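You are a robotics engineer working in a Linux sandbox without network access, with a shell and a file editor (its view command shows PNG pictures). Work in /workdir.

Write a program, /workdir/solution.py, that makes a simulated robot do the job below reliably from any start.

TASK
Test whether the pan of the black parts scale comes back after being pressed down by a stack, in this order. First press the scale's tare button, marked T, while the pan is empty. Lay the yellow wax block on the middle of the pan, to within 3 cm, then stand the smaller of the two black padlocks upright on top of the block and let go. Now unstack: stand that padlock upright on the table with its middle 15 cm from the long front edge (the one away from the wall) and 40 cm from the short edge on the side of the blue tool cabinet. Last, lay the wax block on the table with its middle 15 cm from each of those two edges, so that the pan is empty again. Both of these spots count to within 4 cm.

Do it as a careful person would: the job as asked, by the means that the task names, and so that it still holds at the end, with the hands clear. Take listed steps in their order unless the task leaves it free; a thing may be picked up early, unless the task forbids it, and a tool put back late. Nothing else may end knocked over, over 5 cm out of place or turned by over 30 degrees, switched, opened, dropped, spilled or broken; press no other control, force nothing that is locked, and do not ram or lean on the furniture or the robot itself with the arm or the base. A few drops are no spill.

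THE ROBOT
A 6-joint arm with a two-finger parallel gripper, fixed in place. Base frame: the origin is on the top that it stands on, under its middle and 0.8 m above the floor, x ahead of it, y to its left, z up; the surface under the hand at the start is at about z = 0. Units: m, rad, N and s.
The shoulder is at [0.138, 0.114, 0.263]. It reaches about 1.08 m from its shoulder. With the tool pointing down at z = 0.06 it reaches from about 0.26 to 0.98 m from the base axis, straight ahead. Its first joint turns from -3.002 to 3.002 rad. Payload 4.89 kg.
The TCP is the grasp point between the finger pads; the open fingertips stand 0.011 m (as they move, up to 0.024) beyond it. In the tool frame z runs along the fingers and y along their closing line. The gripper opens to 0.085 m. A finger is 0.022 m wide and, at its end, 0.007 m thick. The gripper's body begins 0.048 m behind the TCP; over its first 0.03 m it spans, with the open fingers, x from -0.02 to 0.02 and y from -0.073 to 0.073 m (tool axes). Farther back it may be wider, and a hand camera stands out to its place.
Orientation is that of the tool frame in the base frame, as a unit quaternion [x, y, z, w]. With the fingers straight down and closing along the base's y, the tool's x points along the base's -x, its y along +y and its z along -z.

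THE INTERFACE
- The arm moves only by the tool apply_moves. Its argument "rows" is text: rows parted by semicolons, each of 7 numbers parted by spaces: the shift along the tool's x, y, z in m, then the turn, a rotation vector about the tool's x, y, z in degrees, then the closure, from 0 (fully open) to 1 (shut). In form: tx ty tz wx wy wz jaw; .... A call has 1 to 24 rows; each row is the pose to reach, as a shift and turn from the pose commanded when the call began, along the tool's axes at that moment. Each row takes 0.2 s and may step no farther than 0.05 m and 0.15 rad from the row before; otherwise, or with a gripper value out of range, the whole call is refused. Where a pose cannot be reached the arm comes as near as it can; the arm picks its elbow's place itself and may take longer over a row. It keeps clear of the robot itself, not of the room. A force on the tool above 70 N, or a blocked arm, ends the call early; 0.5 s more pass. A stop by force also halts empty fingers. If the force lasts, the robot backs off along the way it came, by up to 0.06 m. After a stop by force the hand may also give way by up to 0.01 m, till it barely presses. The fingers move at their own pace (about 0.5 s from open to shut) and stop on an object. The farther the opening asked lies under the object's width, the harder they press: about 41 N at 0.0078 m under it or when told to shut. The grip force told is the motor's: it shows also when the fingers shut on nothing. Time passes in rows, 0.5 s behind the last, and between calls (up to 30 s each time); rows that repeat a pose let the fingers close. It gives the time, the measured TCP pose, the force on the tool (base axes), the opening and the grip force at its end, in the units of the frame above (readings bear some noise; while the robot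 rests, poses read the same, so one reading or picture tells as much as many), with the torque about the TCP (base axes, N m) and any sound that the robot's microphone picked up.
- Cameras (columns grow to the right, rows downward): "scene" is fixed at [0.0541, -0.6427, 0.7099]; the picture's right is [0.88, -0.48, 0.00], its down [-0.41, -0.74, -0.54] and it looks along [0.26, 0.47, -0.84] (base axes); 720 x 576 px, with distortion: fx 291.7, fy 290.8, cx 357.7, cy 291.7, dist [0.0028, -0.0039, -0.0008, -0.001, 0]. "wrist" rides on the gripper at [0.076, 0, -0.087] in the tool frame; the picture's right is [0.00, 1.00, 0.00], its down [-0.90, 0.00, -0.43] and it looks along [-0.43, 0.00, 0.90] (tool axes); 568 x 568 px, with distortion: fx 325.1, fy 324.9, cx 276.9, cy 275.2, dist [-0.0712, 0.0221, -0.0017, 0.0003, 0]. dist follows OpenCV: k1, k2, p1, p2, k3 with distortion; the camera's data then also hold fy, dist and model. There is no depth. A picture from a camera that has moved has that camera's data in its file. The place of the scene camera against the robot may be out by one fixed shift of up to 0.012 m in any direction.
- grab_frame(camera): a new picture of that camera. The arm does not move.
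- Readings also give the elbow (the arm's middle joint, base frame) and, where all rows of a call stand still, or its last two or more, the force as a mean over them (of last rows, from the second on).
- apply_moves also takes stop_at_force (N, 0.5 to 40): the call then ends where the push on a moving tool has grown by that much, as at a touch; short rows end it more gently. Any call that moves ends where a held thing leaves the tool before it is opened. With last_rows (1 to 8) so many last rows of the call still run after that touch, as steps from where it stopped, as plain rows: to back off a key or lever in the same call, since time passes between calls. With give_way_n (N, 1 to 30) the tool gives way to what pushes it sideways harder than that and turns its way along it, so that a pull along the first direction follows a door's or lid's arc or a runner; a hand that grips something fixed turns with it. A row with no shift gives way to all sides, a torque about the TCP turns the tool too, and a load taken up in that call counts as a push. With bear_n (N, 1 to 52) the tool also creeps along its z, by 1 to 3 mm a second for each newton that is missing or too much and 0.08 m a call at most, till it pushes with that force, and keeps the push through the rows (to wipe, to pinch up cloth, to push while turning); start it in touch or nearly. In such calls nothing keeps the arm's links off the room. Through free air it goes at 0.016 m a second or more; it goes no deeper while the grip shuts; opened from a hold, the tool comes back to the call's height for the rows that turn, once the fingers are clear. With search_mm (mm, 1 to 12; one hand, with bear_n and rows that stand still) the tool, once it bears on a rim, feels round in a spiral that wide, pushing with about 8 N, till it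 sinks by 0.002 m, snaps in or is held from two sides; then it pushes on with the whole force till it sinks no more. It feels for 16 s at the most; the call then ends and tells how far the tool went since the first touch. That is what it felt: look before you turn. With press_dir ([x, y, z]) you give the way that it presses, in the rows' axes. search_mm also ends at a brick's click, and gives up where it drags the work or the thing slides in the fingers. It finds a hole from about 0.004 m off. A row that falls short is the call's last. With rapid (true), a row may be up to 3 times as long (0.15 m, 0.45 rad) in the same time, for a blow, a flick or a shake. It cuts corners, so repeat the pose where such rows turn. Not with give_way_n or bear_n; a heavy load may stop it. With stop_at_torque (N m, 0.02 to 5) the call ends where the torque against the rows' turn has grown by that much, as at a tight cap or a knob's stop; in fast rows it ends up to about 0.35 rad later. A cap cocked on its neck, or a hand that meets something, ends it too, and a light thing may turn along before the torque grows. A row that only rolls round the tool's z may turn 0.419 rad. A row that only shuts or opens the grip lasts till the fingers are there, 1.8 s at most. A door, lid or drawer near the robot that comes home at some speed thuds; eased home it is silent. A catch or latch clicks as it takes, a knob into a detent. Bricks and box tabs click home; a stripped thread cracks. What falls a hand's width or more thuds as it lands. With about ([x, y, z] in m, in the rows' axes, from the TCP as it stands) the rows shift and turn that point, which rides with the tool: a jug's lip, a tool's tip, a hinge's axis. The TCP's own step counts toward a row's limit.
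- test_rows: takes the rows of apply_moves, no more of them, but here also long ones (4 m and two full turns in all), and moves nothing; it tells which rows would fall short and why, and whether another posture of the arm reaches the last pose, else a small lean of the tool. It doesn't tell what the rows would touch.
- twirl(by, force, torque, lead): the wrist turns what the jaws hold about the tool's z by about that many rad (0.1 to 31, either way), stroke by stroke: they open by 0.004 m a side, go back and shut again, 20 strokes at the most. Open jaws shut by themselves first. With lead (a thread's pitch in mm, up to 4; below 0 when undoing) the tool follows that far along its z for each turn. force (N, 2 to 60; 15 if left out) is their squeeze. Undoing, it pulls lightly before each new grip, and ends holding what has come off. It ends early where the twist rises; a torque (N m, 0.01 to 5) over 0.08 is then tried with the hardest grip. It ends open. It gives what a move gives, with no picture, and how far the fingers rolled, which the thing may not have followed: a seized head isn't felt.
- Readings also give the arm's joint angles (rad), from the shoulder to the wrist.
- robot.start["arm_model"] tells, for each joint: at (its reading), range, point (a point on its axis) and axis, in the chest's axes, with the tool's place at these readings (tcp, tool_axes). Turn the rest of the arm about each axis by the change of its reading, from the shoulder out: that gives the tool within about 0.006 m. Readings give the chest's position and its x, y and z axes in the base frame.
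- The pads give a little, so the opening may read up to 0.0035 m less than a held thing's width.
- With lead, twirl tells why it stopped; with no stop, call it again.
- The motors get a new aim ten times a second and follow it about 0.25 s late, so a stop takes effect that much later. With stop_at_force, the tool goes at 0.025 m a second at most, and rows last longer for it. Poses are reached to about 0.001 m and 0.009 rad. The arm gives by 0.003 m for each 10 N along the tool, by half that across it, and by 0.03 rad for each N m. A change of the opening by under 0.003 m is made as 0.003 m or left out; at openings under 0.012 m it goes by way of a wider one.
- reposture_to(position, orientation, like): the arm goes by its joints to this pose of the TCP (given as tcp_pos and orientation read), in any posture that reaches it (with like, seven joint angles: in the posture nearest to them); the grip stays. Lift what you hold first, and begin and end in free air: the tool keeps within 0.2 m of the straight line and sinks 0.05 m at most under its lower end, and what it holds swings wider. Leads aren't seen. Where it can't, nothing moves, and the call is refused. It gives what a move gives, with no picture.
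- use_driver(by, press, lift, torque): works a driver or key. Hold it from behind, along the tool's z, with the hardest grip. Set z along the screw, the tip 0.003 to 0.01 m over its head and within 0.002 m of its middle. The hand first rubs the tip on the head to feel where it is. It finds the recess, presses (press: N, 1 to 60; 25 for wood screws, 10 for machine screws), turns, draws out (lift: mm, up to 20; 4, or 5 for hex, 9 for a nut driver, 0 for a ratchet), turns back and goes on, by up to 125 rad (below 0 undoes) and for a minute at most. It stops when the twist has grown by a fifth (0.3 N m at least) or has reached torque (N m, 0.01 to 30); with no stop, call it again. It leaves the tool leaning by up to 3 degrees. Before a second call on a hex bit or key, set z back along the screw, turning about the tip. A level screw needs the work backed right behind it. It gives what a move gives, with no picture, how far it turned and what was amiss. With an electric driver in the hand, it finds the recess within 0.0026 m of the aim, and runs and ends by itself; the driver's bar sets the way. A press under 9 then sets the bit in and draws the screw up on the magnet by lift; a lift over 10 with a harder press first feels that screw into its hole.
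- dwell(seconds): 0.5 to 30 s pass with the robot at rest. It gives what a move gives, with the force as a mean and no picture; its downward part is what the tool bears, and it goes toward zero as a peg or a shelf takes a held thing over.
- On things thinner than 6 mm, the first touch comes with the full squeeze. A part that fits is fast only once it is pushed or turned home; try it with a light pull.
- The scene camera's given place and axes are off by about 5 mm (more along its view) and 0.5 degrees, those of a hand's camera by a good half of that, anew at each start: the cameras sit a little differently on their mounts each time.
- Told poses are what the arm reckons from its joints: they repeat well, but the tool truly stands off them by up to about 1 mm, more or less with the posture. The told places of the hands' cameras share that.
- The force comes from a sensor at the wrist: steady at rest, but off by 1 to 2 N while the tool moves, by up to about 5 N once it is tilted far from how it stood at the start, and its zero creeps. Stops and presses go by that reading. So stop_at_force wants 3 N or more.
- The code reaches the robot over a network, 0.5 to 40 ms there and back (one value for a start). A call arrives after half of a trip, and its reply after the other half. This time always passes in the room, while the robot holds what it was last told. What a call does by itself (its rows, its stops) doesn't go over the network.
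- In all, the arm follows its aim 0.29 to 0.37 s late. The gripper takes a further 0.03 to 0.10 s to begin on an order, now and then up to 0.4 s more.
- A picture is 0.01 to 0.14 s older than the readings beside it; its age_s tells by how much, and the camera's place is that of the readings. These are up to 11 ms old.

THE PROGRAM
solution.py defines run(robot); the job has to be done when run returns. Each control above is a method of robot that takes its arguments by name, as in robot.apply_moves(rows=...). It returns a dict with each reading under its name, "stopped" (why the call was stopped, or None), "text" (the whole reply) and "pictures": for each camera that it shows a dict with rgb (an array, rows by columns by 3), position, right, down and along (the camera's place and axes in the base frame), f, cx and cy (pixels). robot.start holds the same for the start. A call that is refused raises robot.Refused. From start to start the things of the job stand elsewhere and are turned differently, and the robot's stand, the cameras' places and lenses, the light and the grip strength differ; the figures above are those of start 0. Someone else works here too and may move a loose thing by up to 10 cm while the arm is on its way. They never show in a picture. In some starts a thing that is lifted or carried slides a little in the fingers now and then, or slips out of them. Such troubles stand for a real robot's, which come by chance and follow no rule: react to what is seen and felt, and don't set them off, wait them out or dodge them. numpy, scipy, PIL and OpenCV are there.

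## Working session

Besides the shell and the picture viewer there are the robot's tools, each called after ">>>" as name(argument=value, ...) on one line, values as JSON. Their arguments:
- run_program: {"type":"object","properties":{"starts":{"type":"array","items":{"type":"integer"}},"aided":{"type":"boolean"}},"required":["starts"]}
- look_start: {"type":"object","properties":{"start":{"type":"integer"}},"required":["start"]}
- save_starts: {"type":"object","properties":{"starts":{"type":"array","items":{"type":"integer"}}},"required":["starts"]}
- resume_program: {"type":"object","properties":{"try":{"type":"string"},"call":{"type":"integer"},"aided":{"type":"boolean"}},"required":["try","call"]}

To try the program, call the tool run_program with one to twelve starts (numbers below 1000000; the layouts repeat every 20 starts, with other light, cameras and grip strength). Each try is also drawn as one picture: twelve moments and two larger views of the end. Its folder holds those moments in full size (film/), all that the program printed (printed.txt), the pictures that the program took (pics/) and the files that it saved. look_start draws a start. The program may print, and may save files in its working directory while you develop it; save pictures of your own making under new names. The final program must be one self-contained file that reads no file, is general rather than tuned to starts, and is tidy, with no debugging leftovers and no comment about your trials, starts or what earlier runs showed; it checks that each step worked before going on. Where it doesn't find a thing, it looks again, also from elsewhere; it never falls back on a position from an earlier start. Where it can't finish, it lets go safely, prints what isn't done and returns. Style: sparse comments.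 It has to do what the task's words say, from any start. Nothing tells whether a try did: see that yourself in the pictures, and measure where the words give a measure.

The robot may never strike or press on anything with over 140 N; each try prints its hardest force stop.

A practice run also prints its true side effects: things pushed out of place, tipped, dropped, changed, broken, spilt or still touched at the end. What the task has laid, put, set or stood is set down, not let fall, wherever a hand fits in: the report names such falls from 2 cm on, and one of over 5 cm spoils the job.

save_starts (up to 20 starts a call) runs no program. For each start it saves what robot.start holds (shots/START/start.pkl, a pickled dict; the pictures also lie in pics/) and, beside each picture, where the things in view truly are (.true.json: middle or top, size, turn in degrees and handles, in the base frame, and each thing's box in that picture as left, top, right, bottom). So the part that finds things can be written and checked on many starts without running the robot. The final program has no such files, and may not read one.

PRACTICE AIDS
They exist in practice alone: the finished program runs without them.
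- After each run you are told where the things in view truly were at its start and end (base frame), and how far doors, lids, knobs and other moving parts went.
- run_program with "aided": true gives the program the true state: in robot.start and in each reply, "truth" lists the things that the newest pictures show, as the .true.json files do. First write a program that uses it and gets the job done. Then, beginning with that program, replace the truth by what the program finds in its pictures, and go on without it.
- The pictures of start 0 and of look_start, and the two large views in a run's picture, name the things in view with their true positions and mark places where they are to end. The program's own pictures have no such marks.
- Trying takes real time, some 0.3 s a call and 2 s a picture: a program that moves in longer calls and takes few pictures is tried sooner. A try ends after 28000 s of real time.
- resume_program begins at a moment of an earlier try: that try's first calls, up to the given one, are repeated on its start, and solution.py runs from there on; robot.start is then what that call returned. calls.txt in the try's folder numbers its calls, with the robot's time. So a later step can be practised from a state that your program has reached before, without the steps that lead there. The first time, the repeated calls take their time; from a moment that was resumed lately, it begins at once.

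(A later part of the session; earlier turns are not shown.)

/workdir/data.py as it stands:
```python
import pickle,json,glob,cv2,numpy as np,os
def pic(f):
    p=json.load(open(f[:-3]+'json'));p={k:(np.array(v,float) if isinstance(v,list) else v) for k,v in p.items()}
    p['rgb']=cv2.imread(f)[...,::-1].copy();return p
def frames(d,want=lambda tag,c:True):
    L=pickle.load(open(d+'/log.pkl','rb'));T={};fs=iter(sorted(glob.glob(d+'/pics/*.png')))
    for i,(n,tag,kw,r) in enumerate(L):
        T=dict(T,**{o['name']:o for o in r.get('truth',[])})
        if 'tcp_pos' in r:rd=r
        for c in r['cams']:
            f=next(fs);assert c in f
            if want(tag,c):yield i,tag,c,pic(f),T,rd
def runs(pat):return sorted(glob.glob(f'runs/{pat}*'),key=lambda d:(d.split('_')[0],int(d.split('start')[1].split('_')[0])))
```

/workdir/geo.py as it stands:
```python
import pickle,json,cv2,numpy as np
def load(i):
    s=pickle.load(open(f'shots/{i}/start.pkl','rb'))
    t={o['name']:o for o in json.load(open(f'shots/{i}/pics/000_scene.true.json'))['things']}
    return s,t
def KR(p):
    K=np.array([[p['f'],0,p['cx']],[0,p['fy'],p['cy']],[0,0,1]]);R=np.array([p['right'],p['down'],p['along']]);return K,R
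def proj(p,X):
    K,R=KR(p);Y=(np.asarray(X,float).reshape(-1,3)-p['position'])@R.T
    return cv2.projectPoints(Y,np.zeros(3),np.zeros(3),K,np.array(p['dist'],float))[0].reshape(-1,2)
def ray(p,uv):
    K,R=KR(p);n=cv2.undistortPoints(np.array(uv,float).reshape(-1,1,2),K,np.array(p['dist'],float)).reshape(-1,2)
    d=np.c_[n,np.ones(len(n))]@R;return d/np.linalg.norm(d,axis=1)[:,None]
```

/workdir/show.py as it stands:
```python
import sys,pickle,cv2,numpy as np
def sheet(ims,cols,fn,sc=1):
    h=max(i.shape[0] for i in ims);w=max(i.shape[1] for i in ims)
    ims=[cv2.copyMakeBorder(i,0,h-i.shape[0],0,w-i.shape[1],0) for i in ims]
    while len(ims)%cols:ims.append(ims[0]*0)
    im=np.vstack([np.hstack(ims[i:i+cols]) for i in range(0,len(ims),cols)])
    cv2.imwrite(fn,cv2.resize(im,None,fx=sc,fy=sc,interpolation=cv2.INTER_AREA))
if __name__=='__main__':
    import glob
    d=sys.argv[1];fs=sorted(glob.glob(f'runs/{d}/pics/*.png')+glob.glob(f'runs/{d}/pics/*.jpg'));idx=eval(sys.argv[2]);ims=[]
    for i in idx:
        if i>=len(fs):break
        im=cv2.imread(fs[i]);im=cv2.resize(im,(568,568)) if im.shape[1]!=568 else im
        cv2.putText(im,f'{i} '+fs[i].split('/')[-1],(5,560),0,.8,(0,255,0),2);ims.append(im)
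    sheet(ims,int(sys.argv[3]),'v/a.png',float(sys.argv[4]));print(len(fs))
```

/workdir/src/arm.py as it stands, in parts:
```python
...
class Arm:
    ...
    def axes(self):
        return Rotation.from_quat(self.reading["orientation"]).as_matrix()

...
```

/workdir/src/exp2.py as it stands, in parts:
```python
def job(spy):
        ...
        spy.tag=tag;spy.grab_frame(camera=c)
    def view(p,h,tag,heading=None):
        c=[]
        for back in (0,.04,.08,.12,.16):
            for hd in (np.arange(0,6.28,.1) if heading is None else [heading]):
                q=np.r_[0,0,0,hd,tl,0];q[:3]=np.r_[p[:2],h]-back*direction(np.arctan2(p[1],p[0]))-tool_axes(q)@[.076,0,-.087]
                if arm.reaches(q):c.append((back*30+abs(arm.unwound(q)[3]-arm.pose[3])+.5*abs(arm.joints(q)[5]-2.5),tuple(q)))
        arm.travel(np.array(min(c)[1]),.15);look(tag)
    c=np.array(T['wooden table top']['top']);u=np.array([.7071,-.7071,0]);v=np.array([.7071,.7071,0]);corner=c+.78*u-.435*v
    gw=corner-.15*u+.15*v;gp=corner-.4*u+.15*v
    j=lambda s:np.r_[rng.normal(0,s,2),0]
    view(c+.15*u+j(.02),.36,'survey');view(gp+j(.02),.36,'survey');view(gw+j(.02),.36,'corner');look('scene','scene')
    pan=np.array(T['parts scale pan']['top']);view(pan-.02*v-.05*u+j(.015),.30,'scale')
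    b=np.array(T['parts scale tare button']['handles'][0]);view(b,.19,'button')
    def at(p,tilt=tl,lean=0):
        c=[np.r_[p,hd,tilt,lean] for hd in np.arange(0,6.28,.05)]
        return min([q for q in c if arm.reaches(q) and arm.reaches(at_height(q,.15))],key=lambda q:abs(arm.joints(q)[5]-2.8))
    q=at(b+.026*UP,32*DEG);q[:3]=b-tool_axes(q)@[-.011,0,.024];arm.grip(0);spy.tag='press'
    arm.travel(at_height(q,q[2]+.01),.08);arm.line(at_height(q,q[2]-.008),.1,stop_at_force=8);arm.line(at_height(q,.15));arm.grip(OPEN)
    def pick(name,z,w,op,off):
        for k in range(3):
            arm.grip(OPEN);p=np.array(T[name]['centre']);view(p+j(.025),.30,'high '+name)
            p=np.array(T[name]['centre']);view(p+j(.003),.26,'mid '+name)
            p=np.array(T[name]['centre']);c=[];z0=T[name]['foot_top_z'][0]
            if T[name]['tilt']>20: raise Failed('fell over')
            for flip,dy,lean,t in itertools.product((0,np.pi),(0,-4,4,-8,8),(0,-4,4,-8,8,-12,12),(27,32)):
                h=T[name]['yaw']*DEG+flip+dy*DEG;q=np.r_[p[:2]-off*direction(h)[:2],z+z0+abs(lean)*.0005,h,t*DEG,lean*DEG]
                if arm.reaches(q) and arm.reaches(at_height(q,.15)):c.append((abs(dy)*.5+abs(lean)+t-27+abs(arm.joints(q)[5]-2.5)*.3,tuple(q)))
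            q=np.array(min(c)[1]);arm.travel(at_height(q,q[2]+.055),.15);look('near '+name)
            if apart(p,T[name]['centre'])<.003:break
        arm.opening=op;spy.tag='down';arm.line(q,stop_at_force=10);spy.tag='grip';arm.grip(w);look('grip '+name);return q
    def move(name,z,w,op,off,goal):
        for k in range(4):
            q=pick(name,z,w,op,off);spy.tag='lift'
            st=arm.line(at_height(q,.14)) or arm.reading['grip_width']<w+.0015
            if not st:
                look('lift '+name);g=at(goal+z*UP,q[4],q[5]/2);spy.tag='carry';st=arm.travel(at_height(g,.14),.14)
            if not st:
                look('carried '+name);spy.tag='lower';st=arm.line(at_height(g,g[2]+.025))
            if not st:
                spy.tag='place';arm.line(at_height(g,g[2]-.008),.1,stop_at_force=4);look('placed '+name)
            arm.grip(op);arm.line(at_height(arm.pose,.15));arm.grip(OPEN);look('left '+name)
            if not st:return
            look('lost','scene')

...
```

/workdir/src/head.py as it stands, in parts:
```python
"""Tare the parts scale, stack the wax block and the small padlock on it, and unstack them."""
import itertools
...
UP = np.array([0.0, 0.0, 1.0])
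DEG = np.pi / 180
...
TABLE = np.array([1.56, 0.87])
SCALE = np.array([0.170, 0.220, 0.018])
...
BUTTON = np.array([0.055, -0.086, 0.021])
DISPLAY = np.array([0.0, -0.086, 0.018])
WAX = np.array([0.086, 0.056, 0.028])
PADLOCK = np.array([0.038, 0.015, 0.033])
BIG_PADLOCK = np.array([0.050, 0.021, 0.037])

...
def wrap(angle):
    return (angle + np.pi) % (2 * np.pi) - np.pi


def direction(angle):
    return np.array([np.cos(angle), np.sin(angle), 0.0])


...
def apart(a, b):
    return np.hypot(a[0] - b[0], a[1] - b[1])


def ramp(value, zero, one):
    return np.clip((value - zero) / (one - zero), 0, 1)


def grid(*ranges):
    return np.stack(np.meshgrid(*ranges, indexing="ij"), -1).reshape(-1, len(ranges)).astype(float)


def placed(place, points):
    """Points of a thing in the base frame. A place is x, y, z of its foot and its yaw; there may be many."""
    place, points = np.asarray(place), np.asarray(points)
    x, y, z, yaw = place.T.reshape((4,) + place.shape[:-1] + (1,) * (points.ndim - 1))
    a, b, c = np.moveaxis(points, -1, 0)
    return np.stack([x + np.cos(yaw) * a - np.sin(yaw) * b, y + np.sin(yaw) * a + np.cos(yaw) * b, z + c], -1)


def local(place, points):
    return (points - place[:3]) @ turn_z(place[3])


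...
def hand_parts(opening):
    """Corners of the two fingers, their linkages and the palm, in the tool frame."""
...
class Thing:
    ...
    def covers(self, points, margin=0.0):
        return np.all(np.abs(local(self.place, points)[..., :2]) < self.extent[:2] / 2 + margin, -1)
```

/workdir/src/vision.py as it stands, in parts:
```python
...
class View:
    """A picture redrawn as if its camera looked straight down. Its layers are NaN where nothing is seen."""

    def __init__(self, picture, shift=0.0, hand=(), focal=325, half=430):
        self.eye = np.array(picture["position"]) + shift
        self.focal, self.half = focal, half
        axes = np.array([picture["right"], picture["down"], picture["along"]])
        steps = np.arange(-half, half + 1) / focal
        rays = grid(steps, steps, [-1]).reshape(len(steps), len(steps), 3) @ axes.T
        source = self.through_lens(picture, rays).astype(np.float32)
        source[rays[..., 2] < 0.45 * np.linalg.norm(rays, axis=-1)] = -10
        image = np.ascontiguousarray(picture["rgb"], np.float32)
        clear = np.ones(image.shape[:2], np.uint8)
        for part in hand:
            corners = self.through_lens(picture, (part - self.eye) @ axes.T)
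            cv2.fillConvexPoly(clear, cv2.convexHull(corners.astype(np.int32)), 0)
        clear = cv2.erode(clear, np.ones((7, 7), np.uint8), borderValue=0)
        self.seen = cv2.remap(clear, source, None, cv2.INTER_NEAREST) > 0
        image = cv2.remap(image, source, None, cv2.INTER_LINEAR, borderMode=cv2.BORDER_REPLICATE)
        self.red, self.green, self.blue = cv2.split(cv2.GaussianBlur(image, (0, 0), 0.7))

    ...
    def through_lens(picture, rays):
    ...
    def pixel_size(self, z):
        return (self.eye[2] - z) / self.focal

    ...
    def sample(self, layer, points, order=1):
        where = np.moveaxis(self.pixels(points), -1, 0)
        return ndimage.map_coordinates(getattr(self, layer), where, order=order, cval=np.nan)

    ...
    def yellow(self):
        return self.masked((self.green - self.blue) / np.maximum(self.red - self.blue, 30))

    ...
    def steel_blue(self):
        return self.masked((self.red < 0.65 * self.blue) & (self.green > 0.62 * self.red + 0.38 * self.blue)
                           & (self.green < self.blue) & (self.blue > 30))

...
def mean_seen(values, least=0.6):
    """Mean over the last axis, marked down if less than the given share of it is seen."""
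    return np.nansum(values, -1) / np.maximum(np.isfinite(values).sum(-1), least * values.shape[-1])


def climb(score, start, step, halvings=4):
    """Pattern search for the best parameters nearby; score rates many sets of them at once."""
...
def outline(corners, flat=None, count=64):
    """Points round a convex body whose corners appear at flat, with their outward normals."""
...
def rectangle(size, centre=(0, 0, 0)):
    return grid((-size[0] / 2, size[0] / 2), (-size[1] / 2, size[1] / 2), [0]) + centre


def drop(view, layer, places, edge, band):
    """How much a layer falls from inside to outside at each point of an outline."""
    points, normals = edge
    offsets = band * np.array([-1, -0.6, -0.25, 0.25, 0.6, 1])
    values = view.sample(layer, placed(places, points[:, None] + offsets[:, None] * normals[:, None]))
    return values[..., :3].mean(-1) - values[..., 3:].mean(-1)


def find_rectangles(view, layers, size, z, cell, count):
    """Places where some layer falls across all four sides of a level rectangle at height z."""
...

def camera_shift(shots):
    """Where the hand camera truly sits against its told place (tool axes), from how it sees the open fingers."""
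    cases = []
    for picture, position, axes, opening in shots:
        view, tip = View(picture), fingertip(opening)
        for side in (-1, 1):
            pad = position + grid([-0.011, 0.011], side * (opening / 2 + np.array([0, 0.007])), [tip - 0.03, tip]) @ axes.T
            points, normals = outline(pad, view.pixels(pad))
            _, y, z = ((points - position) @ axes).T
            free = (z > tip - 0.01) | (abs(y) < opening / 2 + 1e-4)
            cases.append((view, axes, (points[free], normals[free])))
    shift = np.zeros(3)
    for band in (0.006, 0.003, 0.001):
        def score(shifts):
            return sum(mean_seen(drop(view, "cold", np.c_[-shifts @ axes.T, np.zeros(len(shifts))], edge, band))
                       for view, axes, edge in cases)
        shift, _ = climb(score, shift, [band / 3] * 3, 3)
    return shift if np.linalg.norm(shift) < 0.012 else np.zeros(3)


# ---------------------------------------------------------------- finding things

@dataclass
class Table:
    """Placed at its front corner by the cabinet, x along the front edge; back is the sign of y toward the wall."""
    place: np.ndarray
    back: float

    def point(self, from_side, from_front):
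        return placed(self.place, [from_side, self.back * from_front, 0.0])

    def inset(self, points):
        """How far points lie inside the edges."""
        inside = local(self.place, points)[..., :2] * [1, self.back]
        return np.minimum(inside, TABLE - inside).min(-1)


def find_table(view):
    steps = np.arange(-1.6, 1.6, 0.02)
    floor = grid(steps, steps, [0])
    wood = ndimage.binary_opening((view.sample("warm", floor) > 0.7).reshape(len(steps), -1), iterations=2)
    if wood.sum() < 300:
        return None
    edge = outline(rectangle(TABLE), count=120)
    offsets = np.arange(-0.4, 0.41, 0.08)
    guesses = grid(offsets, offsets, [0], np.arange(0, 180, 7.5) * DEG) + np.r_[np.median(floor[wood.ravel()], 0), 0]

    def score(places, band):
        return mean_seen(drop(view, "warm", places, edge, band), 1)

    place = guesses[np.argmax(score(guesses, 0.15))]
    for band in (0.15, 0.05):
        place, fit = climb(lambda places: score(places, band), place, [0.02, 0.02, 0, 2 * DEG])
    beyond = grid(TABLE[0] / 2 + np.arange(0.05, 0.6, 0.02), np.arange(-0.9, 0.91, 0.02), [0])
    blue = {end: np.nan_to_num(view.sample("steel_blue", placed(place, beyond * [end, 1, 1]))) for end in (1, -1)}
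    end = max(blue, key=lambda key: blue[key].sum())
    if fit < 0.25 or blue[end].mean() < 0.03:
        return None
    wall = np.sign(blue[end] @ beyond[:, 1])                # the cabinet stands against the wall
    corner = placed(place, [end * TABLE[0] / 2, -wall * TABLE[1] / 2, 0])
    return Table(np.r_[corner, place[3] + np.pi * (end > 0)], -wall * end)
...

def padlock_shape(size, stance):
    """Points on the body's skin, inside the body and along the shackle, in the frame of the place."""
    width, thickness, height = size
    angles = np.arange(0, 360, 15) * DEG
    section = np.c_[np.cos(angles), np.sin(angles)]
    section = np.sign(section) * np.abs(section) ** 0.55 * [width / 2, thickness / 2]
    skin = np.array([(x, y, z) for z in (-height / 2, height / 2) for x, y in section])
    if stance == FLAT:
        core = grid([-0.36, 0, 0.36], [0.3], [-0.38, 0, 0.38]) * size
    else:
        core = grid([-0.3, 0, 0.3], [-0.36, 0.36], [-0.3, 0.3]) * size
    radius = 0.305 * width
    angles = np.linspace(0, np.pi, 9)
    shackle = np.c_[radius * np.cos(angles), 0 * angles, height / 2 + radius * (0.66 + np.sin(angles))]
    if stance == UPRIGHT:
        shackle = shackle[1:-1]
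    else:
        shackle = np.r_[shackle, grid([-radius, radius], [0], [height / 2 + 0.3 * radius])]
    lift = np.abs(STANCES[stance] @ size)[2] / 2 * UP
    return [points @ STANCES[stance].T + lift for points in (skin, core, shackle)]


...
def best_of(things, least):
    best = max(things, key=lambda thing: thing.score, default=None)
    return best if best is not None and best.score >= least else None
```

```bash
cd /workdir && python - <<'E'
s=open('src/vision.py').read()
a=s.index("def camera_shift");b=s.index("def padlock_shape")
s=s[:a]+'''# ---------------------------------------------------------------- finding things

@dataclass
class Table:
    """Its x runs along the front edge and its y toward the wall; end is the sign of x on the cabinet's side."""
    place: np.ndarray
    end: int = 0

    def point(self, from_side, from_front):
        return placed(self.place, [self.end * (TABLE[0] / 2 - from_side), from_front - TABLE[1] / 2, 0.0])

    def inset(self, points):
        return (TABLE / 2 - np.abs(local(self.place, points)[..., :2])).min(-1)

    def from_wall(self, points):
        return TABLE[1] / 2 - local(self.place, points)[..., 1]


def find_table(view):
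    steps = np.arange(-1.5, 1.5, 0.03)
    points = grid(steps, steps, [0])
    wood = np.nan_to_num(view.sample("warm", points) - 0.2)
    points, wood = points[wood != 0], wood[wood != 0]
    if (wood > 0.5).sum() < 200:
        return None
    edge = outline(rectangle(TABLE), count=200)

    def cover(places):
        return np.array([ramp(Table(place).inset(points), -0.02, 0.02) @ wood for place in places])

    middle = np.median(points[wood > 0.5], 0)
    fits = [climb(cover, np.r_[middle, yaw * DEG], [0.08, 0.08, 0, 8 * DEG], 3) for yaw in (0, 60, 120)]
    place = max(fits, key=lambda fit: fit[1])[0]
    for band in (0.08, 0.03):
        place, fit = climb(lambda places: mean_seen(drop(view, "warm", places, edge, band), 1),
                           place, [0.02, 0.02, 0, 2 * DEG])
    if local(place, view.eye)[1] > 0:       # the camera looks on from the room's side
        place[3] += np.pi
    return Table(place) if fit > 0.2 else None


def cabinet_end(views, table):
    beyond = grid(TABLE[0] / 2 + np.arange(0.04, 0.5, 0.02), np.arange(-0.5, 0.9, 0.02), [0])
    blue = {end: sum(np.nansum(view.sample("steel_blue", placed(table.place, beyond * [end, 1, 1]))) for view in views)
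            for end in (1, -1)}
    end = max(blue, key=blue.get)
    return end if blue[end] > 2 * blue[-end] + 30 else 0


def fit_table(views, table):
    """Fits the front edge and the cabinet's edge; also tells how clearly the fainter one shows."""
    along = np.linspace(0.02, 0.6, 50)
    points = np.r_[grid(along, [0], [0]), grid([0], along, [0])] - np.r_[TABLE / 2, 0]
    edge = points * [-table.end, 1, 1], np.repeat([[0, -1, 0], [table.end, 0, 0]], len(along), 0)

    def clearness(places, band):
        falls = np.stack([drop(view, "warm", places, edge, band) for view in views], -1)
        return mean_seen(falls, 0.001).reshape(len(places), 2, -1).mean(-1)

    place = table.place
    for band in (0.08, 0.03, 0.01):
        place, _ = climb(lambda places: clearness(places, band).sum(1), place, [band / 3, band / 3, 0, band / 3], 3)
    return Table(place, table.end), clearness(place[None], 0.012).min()


def letter_t(view, places):
    """How clearly a white T shows on the button of scales at these places."""
    stroke = np.r_[grid([-0.0025, 0, 0.0025], [0.0037], [0]), grid([0], [-0.0035, -0.001, 0.0015], [0])]
    ground = np.r_[grid([-0.003, 0.003], [-0.0035, -0.001, 0.001], [0]), grid([-0.002, 0.002], [0.0065], [0])]
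    stroke, ground = (np.nan_to_num(view.sample("light", placed(places, BUTTON + points)), nan=blind)
                      for points, blind in ((stroke, 0), (ground, 9)))
    return (stroke.mean(-1) + stroke.min(-1) - ground.mean(-1) - ground.max(-1)) / 2


def fit_button(view, scale):
    """Shifts the scale to where its T shows best."""
    steps = np.arange(-0.012, 0.0121, 0.0007)
    places = scale.place + grid(steps, steps, [0], [0])
    scores = letter_t(view, places)
    return Thing(SCALE, places[scores.argmax()], score=scores.max())


def fit_scale(view, place):
    """Fits the outline of a black slab that has a light display at one end."""
    arc = np.array([direction(angle) for angle in np.arange(0, 360, 15) * DEG])
    corners = rectangle(SCALE - 0.036, [0, 0, SCALE[2] - 0.004])[:, None] + 0.018 * arc
    edge = outline(corners.reshape(-1, 3), count=100)
    for band in (0.02, 0.008):
        place, fit = climb(lambda places: mean_seen(drop(view, "cold", places, edge, band), 0.8),
                           place, [band / 3, band / 3, 0, band * 3])
    display = outline(rectangle([0.066, 0.024], DISPLAY))
    places = np.array([place, place + [0, 0, 0, np.pi]])
    lit = mean_seen(np.tanh(drop(view, "light", places, display, 0.008) / 0.3))
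    return Thing(SCALE, places[lit.argmax()], score=fit * ramp(lit.max(), 0, 0.4))


def find_scale(view):
    return [fit_scale(view, place * [1, 1, 0, 1]) for place in find_rectangles(view, ["cold"], SCALE, SCALE[2], 0.006, 3)]


def fit_wax(view, place):
    """Fits the top face. The score is near 1 for a plain yellow face with an edge all round."""
    edge = outline(rectangle(WAX_TOP, WAX[2] * UP))

    def falls(places, width):
        band = width * view.pixel_size(WAX[2])
        return np.maximum(drop(view, "light", places, edge, band), drop(view, "vivid", places, edge, band))

    for width in (8, 4):
        place, _ = climb(lambda places: mean_seen(np.arcsinh(falls(places, width) / 0.1)),
                         place, [0.0015, 0.0015, 0, 2 * DEG], 3)
    face = placed(place, grid(np.linspace(-0.38, 0.38, 11), np.linspace(-0.34, 0.34, 7), [1]) * WAX)
    hue = view.sample("yellow", face)
    if np.isfinite(hue).mean() < 0.5:
        return Thing(WAX, place)
    wood = np.median(np.r_[view.yellow[view.warm > 0.9], 0.55])
    return Thing(WAX, place, score=mean_seen(ramp(falls(place, 5), 0.02, 0.1), 0.8)
                 * ramp(np.nanpercentile(hue, 15) - wood, -0.04, 0.03)
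                 * ramp(np.nanmean(view.sample("warm", face)), 0.3, 0.6))


def find_wax(view, support):
    found = []
    for place in find_rectangles(view, ["light", "vivid"], WAX_TOP, WAX[2] + SCALE[2] / 2, 0.0025, 4):
        floor = support(placed(place, rectangle(WAX / 2)))
        if floor.max() >= 0:
            top = np.maximum(floor, 0).mean() + WAX[2]
            place[:3] = view.eye + (place[:3] - view.eye) * view.pixel_size(top) / view.pixel_size(place[2]) - WAX[2] * UP
            found.append(fit_wax(view, place))
    return found


'''+s[b:]
s=s.replace("picture, shift=0.0, hand=()","picture, hand=()").replace('np.array(picture["position"]) + shift','np.array(picture["position"])')
s=s.replace("(self.red < 0.65 * self.blue)","(self.red < 0.6 * self.blue) & (self.blue < 0.8 * self.level)")
open('src/vision.py','w').write(s)
h=open('src/head.py').read()
h=h.replace("WAX = np.array([0.086, 0.056, 0.028])\n","WAX = np.array([0.086, 0.056, 0.028])\nWAX_TOP = np.array([0.078, 0.048])\n")
open('src/head.py','w').write(h)
E
cat > ev.py <<'E'
import time,sys
exec(open('src/head.py').read()+open('src/vision.py').read())
from data import *
from geo import load
from show import sheet
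np.set_printoptions(precision=1,suppress=True,linewidth=200)
def mk(f):
    p,rd=f[3],f[5];R=Rotation.from_quat(rd['orientation']).as_matrix()
    return View(p,[np.array(rd['tcp_pos'])+q@R.T for q in hand_parts(rd['grip_width'])])
def corner(T):return np.array(T['wooden table top']['top'])+.78*direction(-45*DEG)-.435*direction(45*DEG)
def err(t,o,sym=180):return np.r_[(t.centre-o['centre'])*1000,(t.place[3]/DEG-o['yaw']+sym/2)%sym-sym/2]
def supp(T,wax=True):
    tb=Table(np.r_[T['wooden table top']['top'],-45*DEG],1);sc=Thing(SCALE,np.r_[np.array(T['parts scale pan']['top'][:2])-.0127,0,-45*DEG]);w=T['wax block']
    w=Thing(WAX,np.r_[w['centre'][:2],w['foot_top_z'][0],w['yaw']*DEG])
    return lambda P:np.where(w.covers(P)&wax,w.top,np.where(sc.covers(P),.018,np.where(tb.inset(P)>0,0,-1.)))
def draw(p,pts,c,half=70,k=3,cols=((0,255,0),(255,0,0),(0,0,255)),text=''):
    A=np.array([p['right'],p['down'],p['along']]);pr=lambda q:View.through_lens(p,(q-p['position'])@A.T)
    c=pr(np.array(c));M=np.array([[k,0,k*(half-c[0])],[0,k,k*(half-c[1])]]);im=cv2.warpAffine(np.ascontiguousarray(p['rgb'][...,::-1]),M,(int(2*half*k),)*2)
    for q,col in zip(pts,cols):
        for u in pr(q):cv2.circle(im,tuple(np.round(M@np.r_[u,1]).astype(int).tolist()),1,col,-1)
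    cv2.putText(im,text,(3,14),0,.45,(0,255,0),1);return im
E
cat > e1.py <<'E'
from ev import *
out=[]
for i in range(60):
    s,T=load(i);v=View(s['pictures']['scene'],focal=110);t0=time.time();t=find_table(v)
    if t is None:print(i,'none');continue
    e=cabinet_end([v],t);t.end=1
    out.append(np.r_[(t.point(0,0)-corner(T))[:2]*1000,wrap(t.place[3]+45*DEG)/DEG,e,time.time()-t0])
out=np.array(out);print(out.min(0),out.max(0),out.std(0),np.nonzero(out[:,3]<1))
for d in runs('003')+runs('007'):
    t0=time.time();F=list(frames(d,lambda t,c:t in('start','survey','corner','scale','button')));T=F[-1][4]
    v=View(F[0][3],focal=110);tb=find_table(v);V=[mk(f) for f in F[1:]];tb.end=cabinet_end(V+[v],tb)
    tb,q=fit_table(V,tb);s=best_of(find_scale(V[-2]),0);b=fit_button(V[-1],s);fl=fit_button(V[-2],Thing(SCALE,s.place+[0,0,0,np.pi])).score
    fp=max([c.score for v in V for c in find_scale(v) if apart(c.place,T['parts scale']['centre'])>.03]+[0])
    print(d[5:],tb.end,(tb.point(0,0)-corner(T))[:2]*1000,'%.2f %.2f'%(wrap(tb.place[3]+45*DEG)/DEG,q),'scale',err(s,T['parts scale'],360),'%.2f fp %.2f'%(s.score,fp),'T',(placed(b.place,BUTTON)-T['parts scale tare button']['handles'][0])[:2]*1000,'%.2f far %.2f flip %.2f'%(b.score,fit_button(V[-2],s).score,fl),'%.1f'%(time.time()-t0))
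E
cat > e5.py <<'E'
from ev import *
ims=[];S=[];FP=[];E=[]
for d in runs('003')+runs('007'):
    for f in frames(d,lambda t,c:c=='wrist' and (t in('survey','corner','on scale') or t.split()[0] in('high','mid','near','left'))):
        T=f[4];v=mk(f)
        if 'wax block' not in T or 'parts scale pan' not in T:continue
        w=T['wax block'];pl=np.r_[w['centre'][:2],w['foot_top_z'][0],w['yaw']*DEG]
        vis=np.isfinite(v.sample('warm',placed(pl,outline(rectangle(WAX,WAX[2]*UP))[0]))).mean()
        C=find_wax(v,supp(T,False));good=[c for c in C if apart(c.place,pl)<.012];bad=[c for c in C if apart(c.place,pl)>=.012]
        b=best_of(bad,0);g=best_of(good,0);FP.append(b.score if b else 0)
        ol=lambda c:placed(c.place,outline(rectangle(WAX_TOP,WAX[2]*UP))[0])
        if b and b.score>.4:ims.append(draw(f[3],[ol(b)],b.centre,100,1.2,text='FP %.2f %s %d'%(b.score,d[5:],f[0])))
        if vis>.9:
            S.append(g.score if g else 0)
            if g:E.append(err(g,w))
            if S[-1]<.6:ims.append(draw(f[3],[ol(g)] if g else [],w['centre'],100,1.2,text='low %.2f %s %d'%(S[-1],d[5:],f[0])))
print(len(S),np.percentile(S,[0,2,10,50])*100,len(FP),np.percentile(FP,[50,90,99,100])*100,np.abs(E).max(0),np.std(E,0),len(ims))
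if ims:sheet(ims[:32],8,'v/a.png',1)
E
python e1.py > o1.txt 2>&1 & python e5.py; wait; cat o1.txt
```

```text
198 [  0.   0.   0. 100.] 337 [ 0.2 26.  46.6 58.5] [ 9.4  9.5  0.  37. ] [2.8 2.8 0.  2.8] 47
27 none
41 none
[-503.7  -15.5 -180.    -1.     0.2] [  18.  1732.8  179.7    1.     0.4] [167.  595.5  66.5   0.7   0.1] (array([ 1,  6,  8, 11, 12, 33, 38, 42, 45, 46, 50, 55, 56]),)
003_start0 1 [-0.4 -7.5] -0.24 0.86 scale [ 5.2 -4.7  0.  -0.5] 1.00 fp 0.11 T [ 6.4 -3.9] 1.01 far 0.95 flip 0.01 1.5
003_start1 -1 [485.3 489.6] -179.89 0.14 scale [-3.3 -1.7  0.   0. ] 0.98 fp 0.21 T [-2.7 -0.1] 0.82 far -9.00 flip 0.01 1.6
003_start2 1 [-0.8 -4. ] 0.01 0.96 scale [-0.  -3.2  0.   0. ] 1.00 fp 0.06 T [-0. -4.] 1.07 far 0.66 flip 0.00 1.5
003_start3 1 [ 4.4 -0.3] -0.14 0.75 scale [ 3.2 -4.2  0.  -0.1] 0.80 fp 0.31 T [ 0.2 -2.6] 0.79 far -9.00 flip 0.01 1.4
003_start4 1 [-5.6  2.4] -0.30 0.92 scale [-4.7 -1.7  0.   0.1] 0.97 fp 0.15 T [-4.6 -1.6] 0.82 far 0.88 flip -0.00 1.5
003_start6 1 [ 1.2 -1.4] 0.37 0.61 scale [-3.9 -1.5  0.  -1.2] 0.81 fp 0.16 T [-1.8  0.6] 0.51 far 0.52 flip 0.01 1.5
003_start8 1 [ 0.7 -0.2] 0.07 0.91 scale [-3.2  0.   0.   0.4] 0.99 fp 0.35 T [-4.  -2.7] 0.85 far 0.75 flip 0.02 1.5
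003_start11 -1 [616.2 616.7] -179.87 0.00 scale [ 2.4  1.3  0.  -0.2] 1.00 fp 0.27 T [0.  2.9] 0.77 far 0.60 flip 0.00 1.5
003_start12 -1 [575.6 579.4] -179.63 0.00 scale [-1.3 -0.3  0.   0.3] 0.91 fp 0.20 T [-0.2 -1.6] 0.96 far 0.41 flip 0.02 1.6
003_start14 1 [-1.7 -0.5] -0.20 0.86 scale [ 0.6 -2.2  0.   0. ] 0.98 fp 0.11 T [ 1.2 -2.7] 0.78 far 0.73 flip -0.01 1.4
003_start15 1 [0.6 0.8] 0.06 0.94 scale [-0.2  1.4  0.   0.3] 0.98 fp 0.35 T [-0.8  0.1] 0.85 far 0.68 flip 0.01 1.4
003_start19 1 [ 1.6 -0.8] 0.13 0.84 scale [ 0.2  0.3  0.  -0.3] 0.99 fp 0.08 T [-1.1  0.7] 0.80 far 0.62 flip 0.01 1.4
007_start20 1 [ 1.1 -3.3] 0.36 0.53 scale [-2.8  1.1  0.   0.3] 0.98 fp 0.19 T [-2.2  0.9] 0.55 far 0.74 flip 0.01 1.4
007_start24 1 [3.4 3.2] 0.08 0.84 scale [2.8 2.4 0.  0.1] 0.90 fp 0.11 T [2.2 1.9] 0.73 far 0.75 flip 0.02 1.3
007_start25 1 [-1.9  1.5] -0.11 0.86 scale [-1.6  0.5  0.   0. ] 0.95 fp 0.14 T [-1.7  0.7] 0.75 far 0.74 flip 0.00 1.4
Traceback (most recent call last):
  File "/workdir/e1.py", line 11, in <module>
    v=View(F[0][3],focal=110);tb=find_table(v);V=[mk(f) for f in F[1:]];tb.end=cabinet_end(V+[v],tb)
                                                                               ~~~~~~~~~~~^^^^^^^^^^
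  File "<string>", line 330, in cabinet_end
  File "<string>", line 330, in <genexpr>
AttributeError: 'NoneType' object has no attribute 'place'
```

View /workdir/v/a.png

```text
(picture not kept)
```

```bash
cd /workdir && python -c "
from ev import *
for i in range(20):
    s,T=load(i);print(i,local(np.r_[T['wooden table top']['top'],-45*DEG],np.array(s['pictures']['scene']['position']))*100,np.array(s['tcp_pos'])*100,'wax',local(np.r_[T['wooden table top']['top'],-45*DEG],np.array(T['wax block']['centre']))*100 if 'wax block' in T else '')
sheet([cv2.imread(f'shots/{i}/pics/000_scene.png') for i in (1,11,12,27,41,6)],3,'v/a.png',0.7)"
```

```text
0 [ 29.3 -74.1  71. ] [ 59.2 -20.   21. ] wax [ 46.2 -38.    1.4]
1 [-71.8  16.5  71.7] [ 36.2 -23.6  23.4] wax [ 67.7 -23.7   1.4]
2 [ 29.2 -74.1  71.8] [54.2 12.4 28.7] wax [ 35.6 -32.5   1.4]
3 [ 41.3 -62.2  70.9] [ 50.7 -35.6  27.9] wax [ 72.3 -25.    1.4]
4 [ 24.1 -73.9  55.2] [ 43.8 -43.3  30.7] wax [ 33.9 -37.9   1.4]
5 [ 36.  -62.1  71.1] [ 18.9 -41.4  29.3] wax [ 34.  -33.    1.4]
6 [ 54.  -49.6  70.9] [ 20. -43.  31.] wax [ 27.4 -22.3   1.4]
7 [ 19.3 -74.1  71. ] [ 32.3 -37.   27.3] wax [ 54.5 -27.6   1.4]
8 [ 19.1 -73.7  55.4] [ 29.9 -44.1  27.3] wax [ 43.7 -25.5   1.4]
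9 [ 29.3 -74.2  71. ] [50.7 -8.2 25.1] wax [ 60.5 -20.4   1.4]
10 [ 18.7 -63.5  71.7] [ 47.  -22.4  23.2] wax [ 65.2 -30.4   1.4]
11 [-66.9  16.4  70.9] [ 51.9 -13.1  26.7] wax [ 45.2 -30.1   1.4]
12 [-71.8  16.5  70.9] [ 53.5 -25.2  21.6] wax [ 65.3 -12.4   1.4]
13 [ 49.  -49.4  55. ] [ 26.9 -52.1  25.6] wax [ 59.5 -22.7   1.4]
14 [ 13.6 -63.2  55.2] [50.7 12.5 30.6] wax [ 62.9 -21.1   1.4]
15 [ 19.3 -69.   55. ] [ 28.2 -33.2  24.3] wax [ 51.7 -39.8   1.4]
16 [ 19.2 -73.8  55.4] [ 31.4 -36.   29.9] wax [ 41.7 -23.5   1.4]
17 [ 24.1 -73.9  55.2] [51.7  9.3 25.2] wax [ 43.  -38.9   1.4]
18 [ 29.3 -74.1  71. ] [ 56.  -21.2  26.8] wax [ 45.5 -32.2   1.4]
19 [ 24.2 -73.9  55.2] [ 27.8 -41.2  31.6] wax [ 43.5 -40.9   1.4]
```

View /workdir/v/a.png

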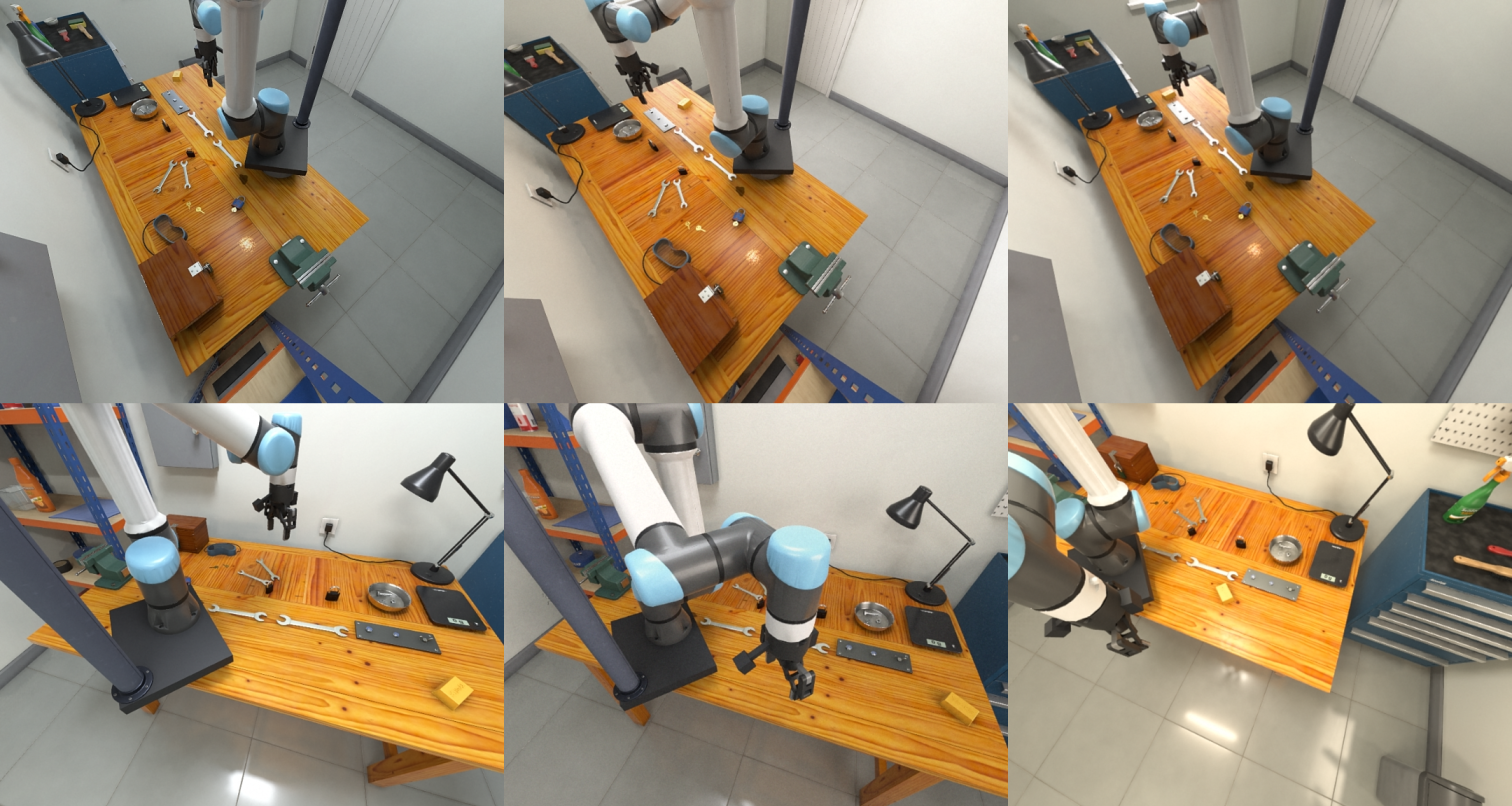

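```bash
cd /workdir && python - <<'E'
s=open('src/vision.py').read()
s=s.replace('''    for band in (0.08, 0.03):
        place, fit = climb(lambda places: mean_seen(drop(view, "warm", places, edge, band), 1),
                           place, [0.02, 0.02, 0, 2 * DEG])
    if local(place, view.eye)[1] > 0:       # the camera looks on from the room's side
        place[3] += np.pi
    return Table(place) if fit > 0.2 else None
''','''    place, fit = climb(lambda places: mean_seen(drop(view, "warm", places, edge, 0.08), 1),
                       place, [0.02, 0.02, 0, 2 * DEG])
    if local(place, np.zeros(3))[1] > 0:    # the robot is mounted at the front edge
        place[3] += np.pi
    return Table(place) if fit > 0.15 else None
''')
s=s.replace('''np.nanpercentile(hue, 15) - wood''','''np.nanpercentile(hue + view.sample("cold", face) * 9, 15) - wood''')
a=s.index("def find_wax");b=s.index("def padlock_shape")
s=s[:a]+'''def find_wax(view, support):
    found = []
    for level in (0.0, SCALE[2]):
        for place in find_rectangles(view, ["light", "vivid", "yellow"], WAX_TOP, level + WAX[2], 0.0025, 4):
            floors = support(placed(place, rectangle(WAX / 2)))
            place[2] = np.maximum(floors, 0).mean()
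            if floors.max() >= 0 and abs(place[2] - level) < 0.01:
                found.append(fit_wax(view, place))
    return found


'''+s[b:]
s=s.replace("(self.green - self.blue) / np.maximum(self.red - self.blue, 30))","np.clip((self.green - self.blue) / np.maximum(self.red - self.blue, 30), 0, 1))")
open('src/vision.py','w').write(s)
E
python e1.py > o1.txt 2>&1 & python e5.py; wait; cut -c1-110 o1.txt
```

```text
198 [ 77.3  86.4  97.  100. ] 337 [13.7 42.5 69.3 73. ] [7.4 7.4 0.  1.5] [2.6 2.6 0.  0.5] 48
[-846.4 -383.1  -58.7    0.     0.2] [26.7 27.3  2.   1.   0.4] [112.1  49.6   7.8   0.3   0. ] (array([ 6,  8
003_start0 1 [ 0.  -6.3] -0.15 0.86 scale [ 5.2 -4.7  0.  -0.5] 1.00 fp 0.11 T [ 6.4 -3.9] 1.01 far 0.95 flip 
003_start1 1 [-3.5  1.7] -0.26 0.92 scale [-3.3 -1.7  0.   0. ] 0.98 fp 0.21 T [-2.7 -0.1] 0.82 far -9.00 flip
003_start2 1 [-0.5 -3.9] 0.03 0.96 scale [-0.  -3.2  0.   0. ] 1.00 fp 0.06 T [-0. -4.] 1.07 far 0.66 flip 0.0
003_start3 1 [4.3 0.3] -0.20 0.75 scale [ 3.2 -4.2  0.  -0.1] 0.80 fp 0.31 T [ 0.2 -2.6] 0.79 far -9.00 flip 0
003_start4 1 [-5.   2.2] -0.14 0.90 scale [-4.7 -1.7  0.   0.1] 0.97 fp 0.15 T [-4.6 -1.6] 0.82 far 0.88 flip 
003_start6 1 [ 1.4 -1.3] 0.38 0.61 scale [-3.9 -1.5  0.  -1.2] 0.81 fp 0.16 T [-1.8  0.6] 0.51 far 0.52 flip 0
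003_start8 1 [ 0.8 -0.2] 0.08 0.91 scale [-3.2  0.   0.   0.4] 0.99 fp 0.35 T [-4.  -2.7] 0.85 far 0.75 flip 0
003_start11 1 [ 0.7 -1.3] 0.01 0.80 scale [ 2.4  1.3  0.  -0.2] 1.00 fp 0.27 T [0.  2.9] 0.77 far 0.60 flip 0.
003_start12 1 [0.1 2.5] -0.08 0.90 scale [-1.3 -0.3  0.   0.3] 0.91 fp 0.20 T [-0.2 -1.6] 0.96 far 0.41 flip 0
003_start14 1 [-0.6 -0.8] -0.07 0.84 scale [ 0.6 -2.2  0.   0. ] 0.98 fp 0.11 T [ 1.2 -2.7] 0.78 far 0.73 flip
003_start15 1 [1.6 1.1] 0.13 0.94 scale [-0.2  1.4  0.   0.3] 0.98 fp 0.35 T [-0.8  0.1] 0.85 far 0.68 flip 0.
003_start19 1 [ 1.7 -0.7] 0.14 0.84 scale [ 0.2  0.3  0.  -0.3] 0.99 fp 0.08 T [-1.1  0.7] 0.80 far 0.62 flip 
007_start20 1 [ 1.1 -3.3] 0.36 0.53 scale [-2.8  1.1  0.   0.3] 0.98 fp 0.19 T [-2.2  0.9] 0.55 far 0.74 flip 
007_start24 1 [4.  3.3] 0.12 0.84 scale [2.8 2.4 0.  0.1] 0.90 fp 0.11 T [2.2 1.9] 0.73 far 0.75 flip 0.02 1.4
007_start25 1 [-2.2  1.3] -0.18 0.86 scale [-1.6  0.5  0.   0. ] 0.95 fp 0.14 T [-1.7  0.7] 0.75 far 0.74 flip
007_start27 1 [ 1.6 -0.4] 0.02 0.88 scale [-0.3 -2.4  0.  -0.2] 0.97 fp 0.15 T [-0.7 -1.4] 0.86 far -0.04 flip
007_start29 1 [ 0.3 -2.4] -0.02 0.90 scale [ 0.3 -0.9  0.   0. ] 0.98 fp 0.07 T [-1.8 -1.7] 1.11 far 0.62 flip
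007_start33 1 [ 4.5 -1.1] 0.05 0.64 scale [ 1.5 -4.7  0.   0. ] 0.98 fp 0.10 T [ 0.1 -3.8] 0.73 far 0.61 flip 
```

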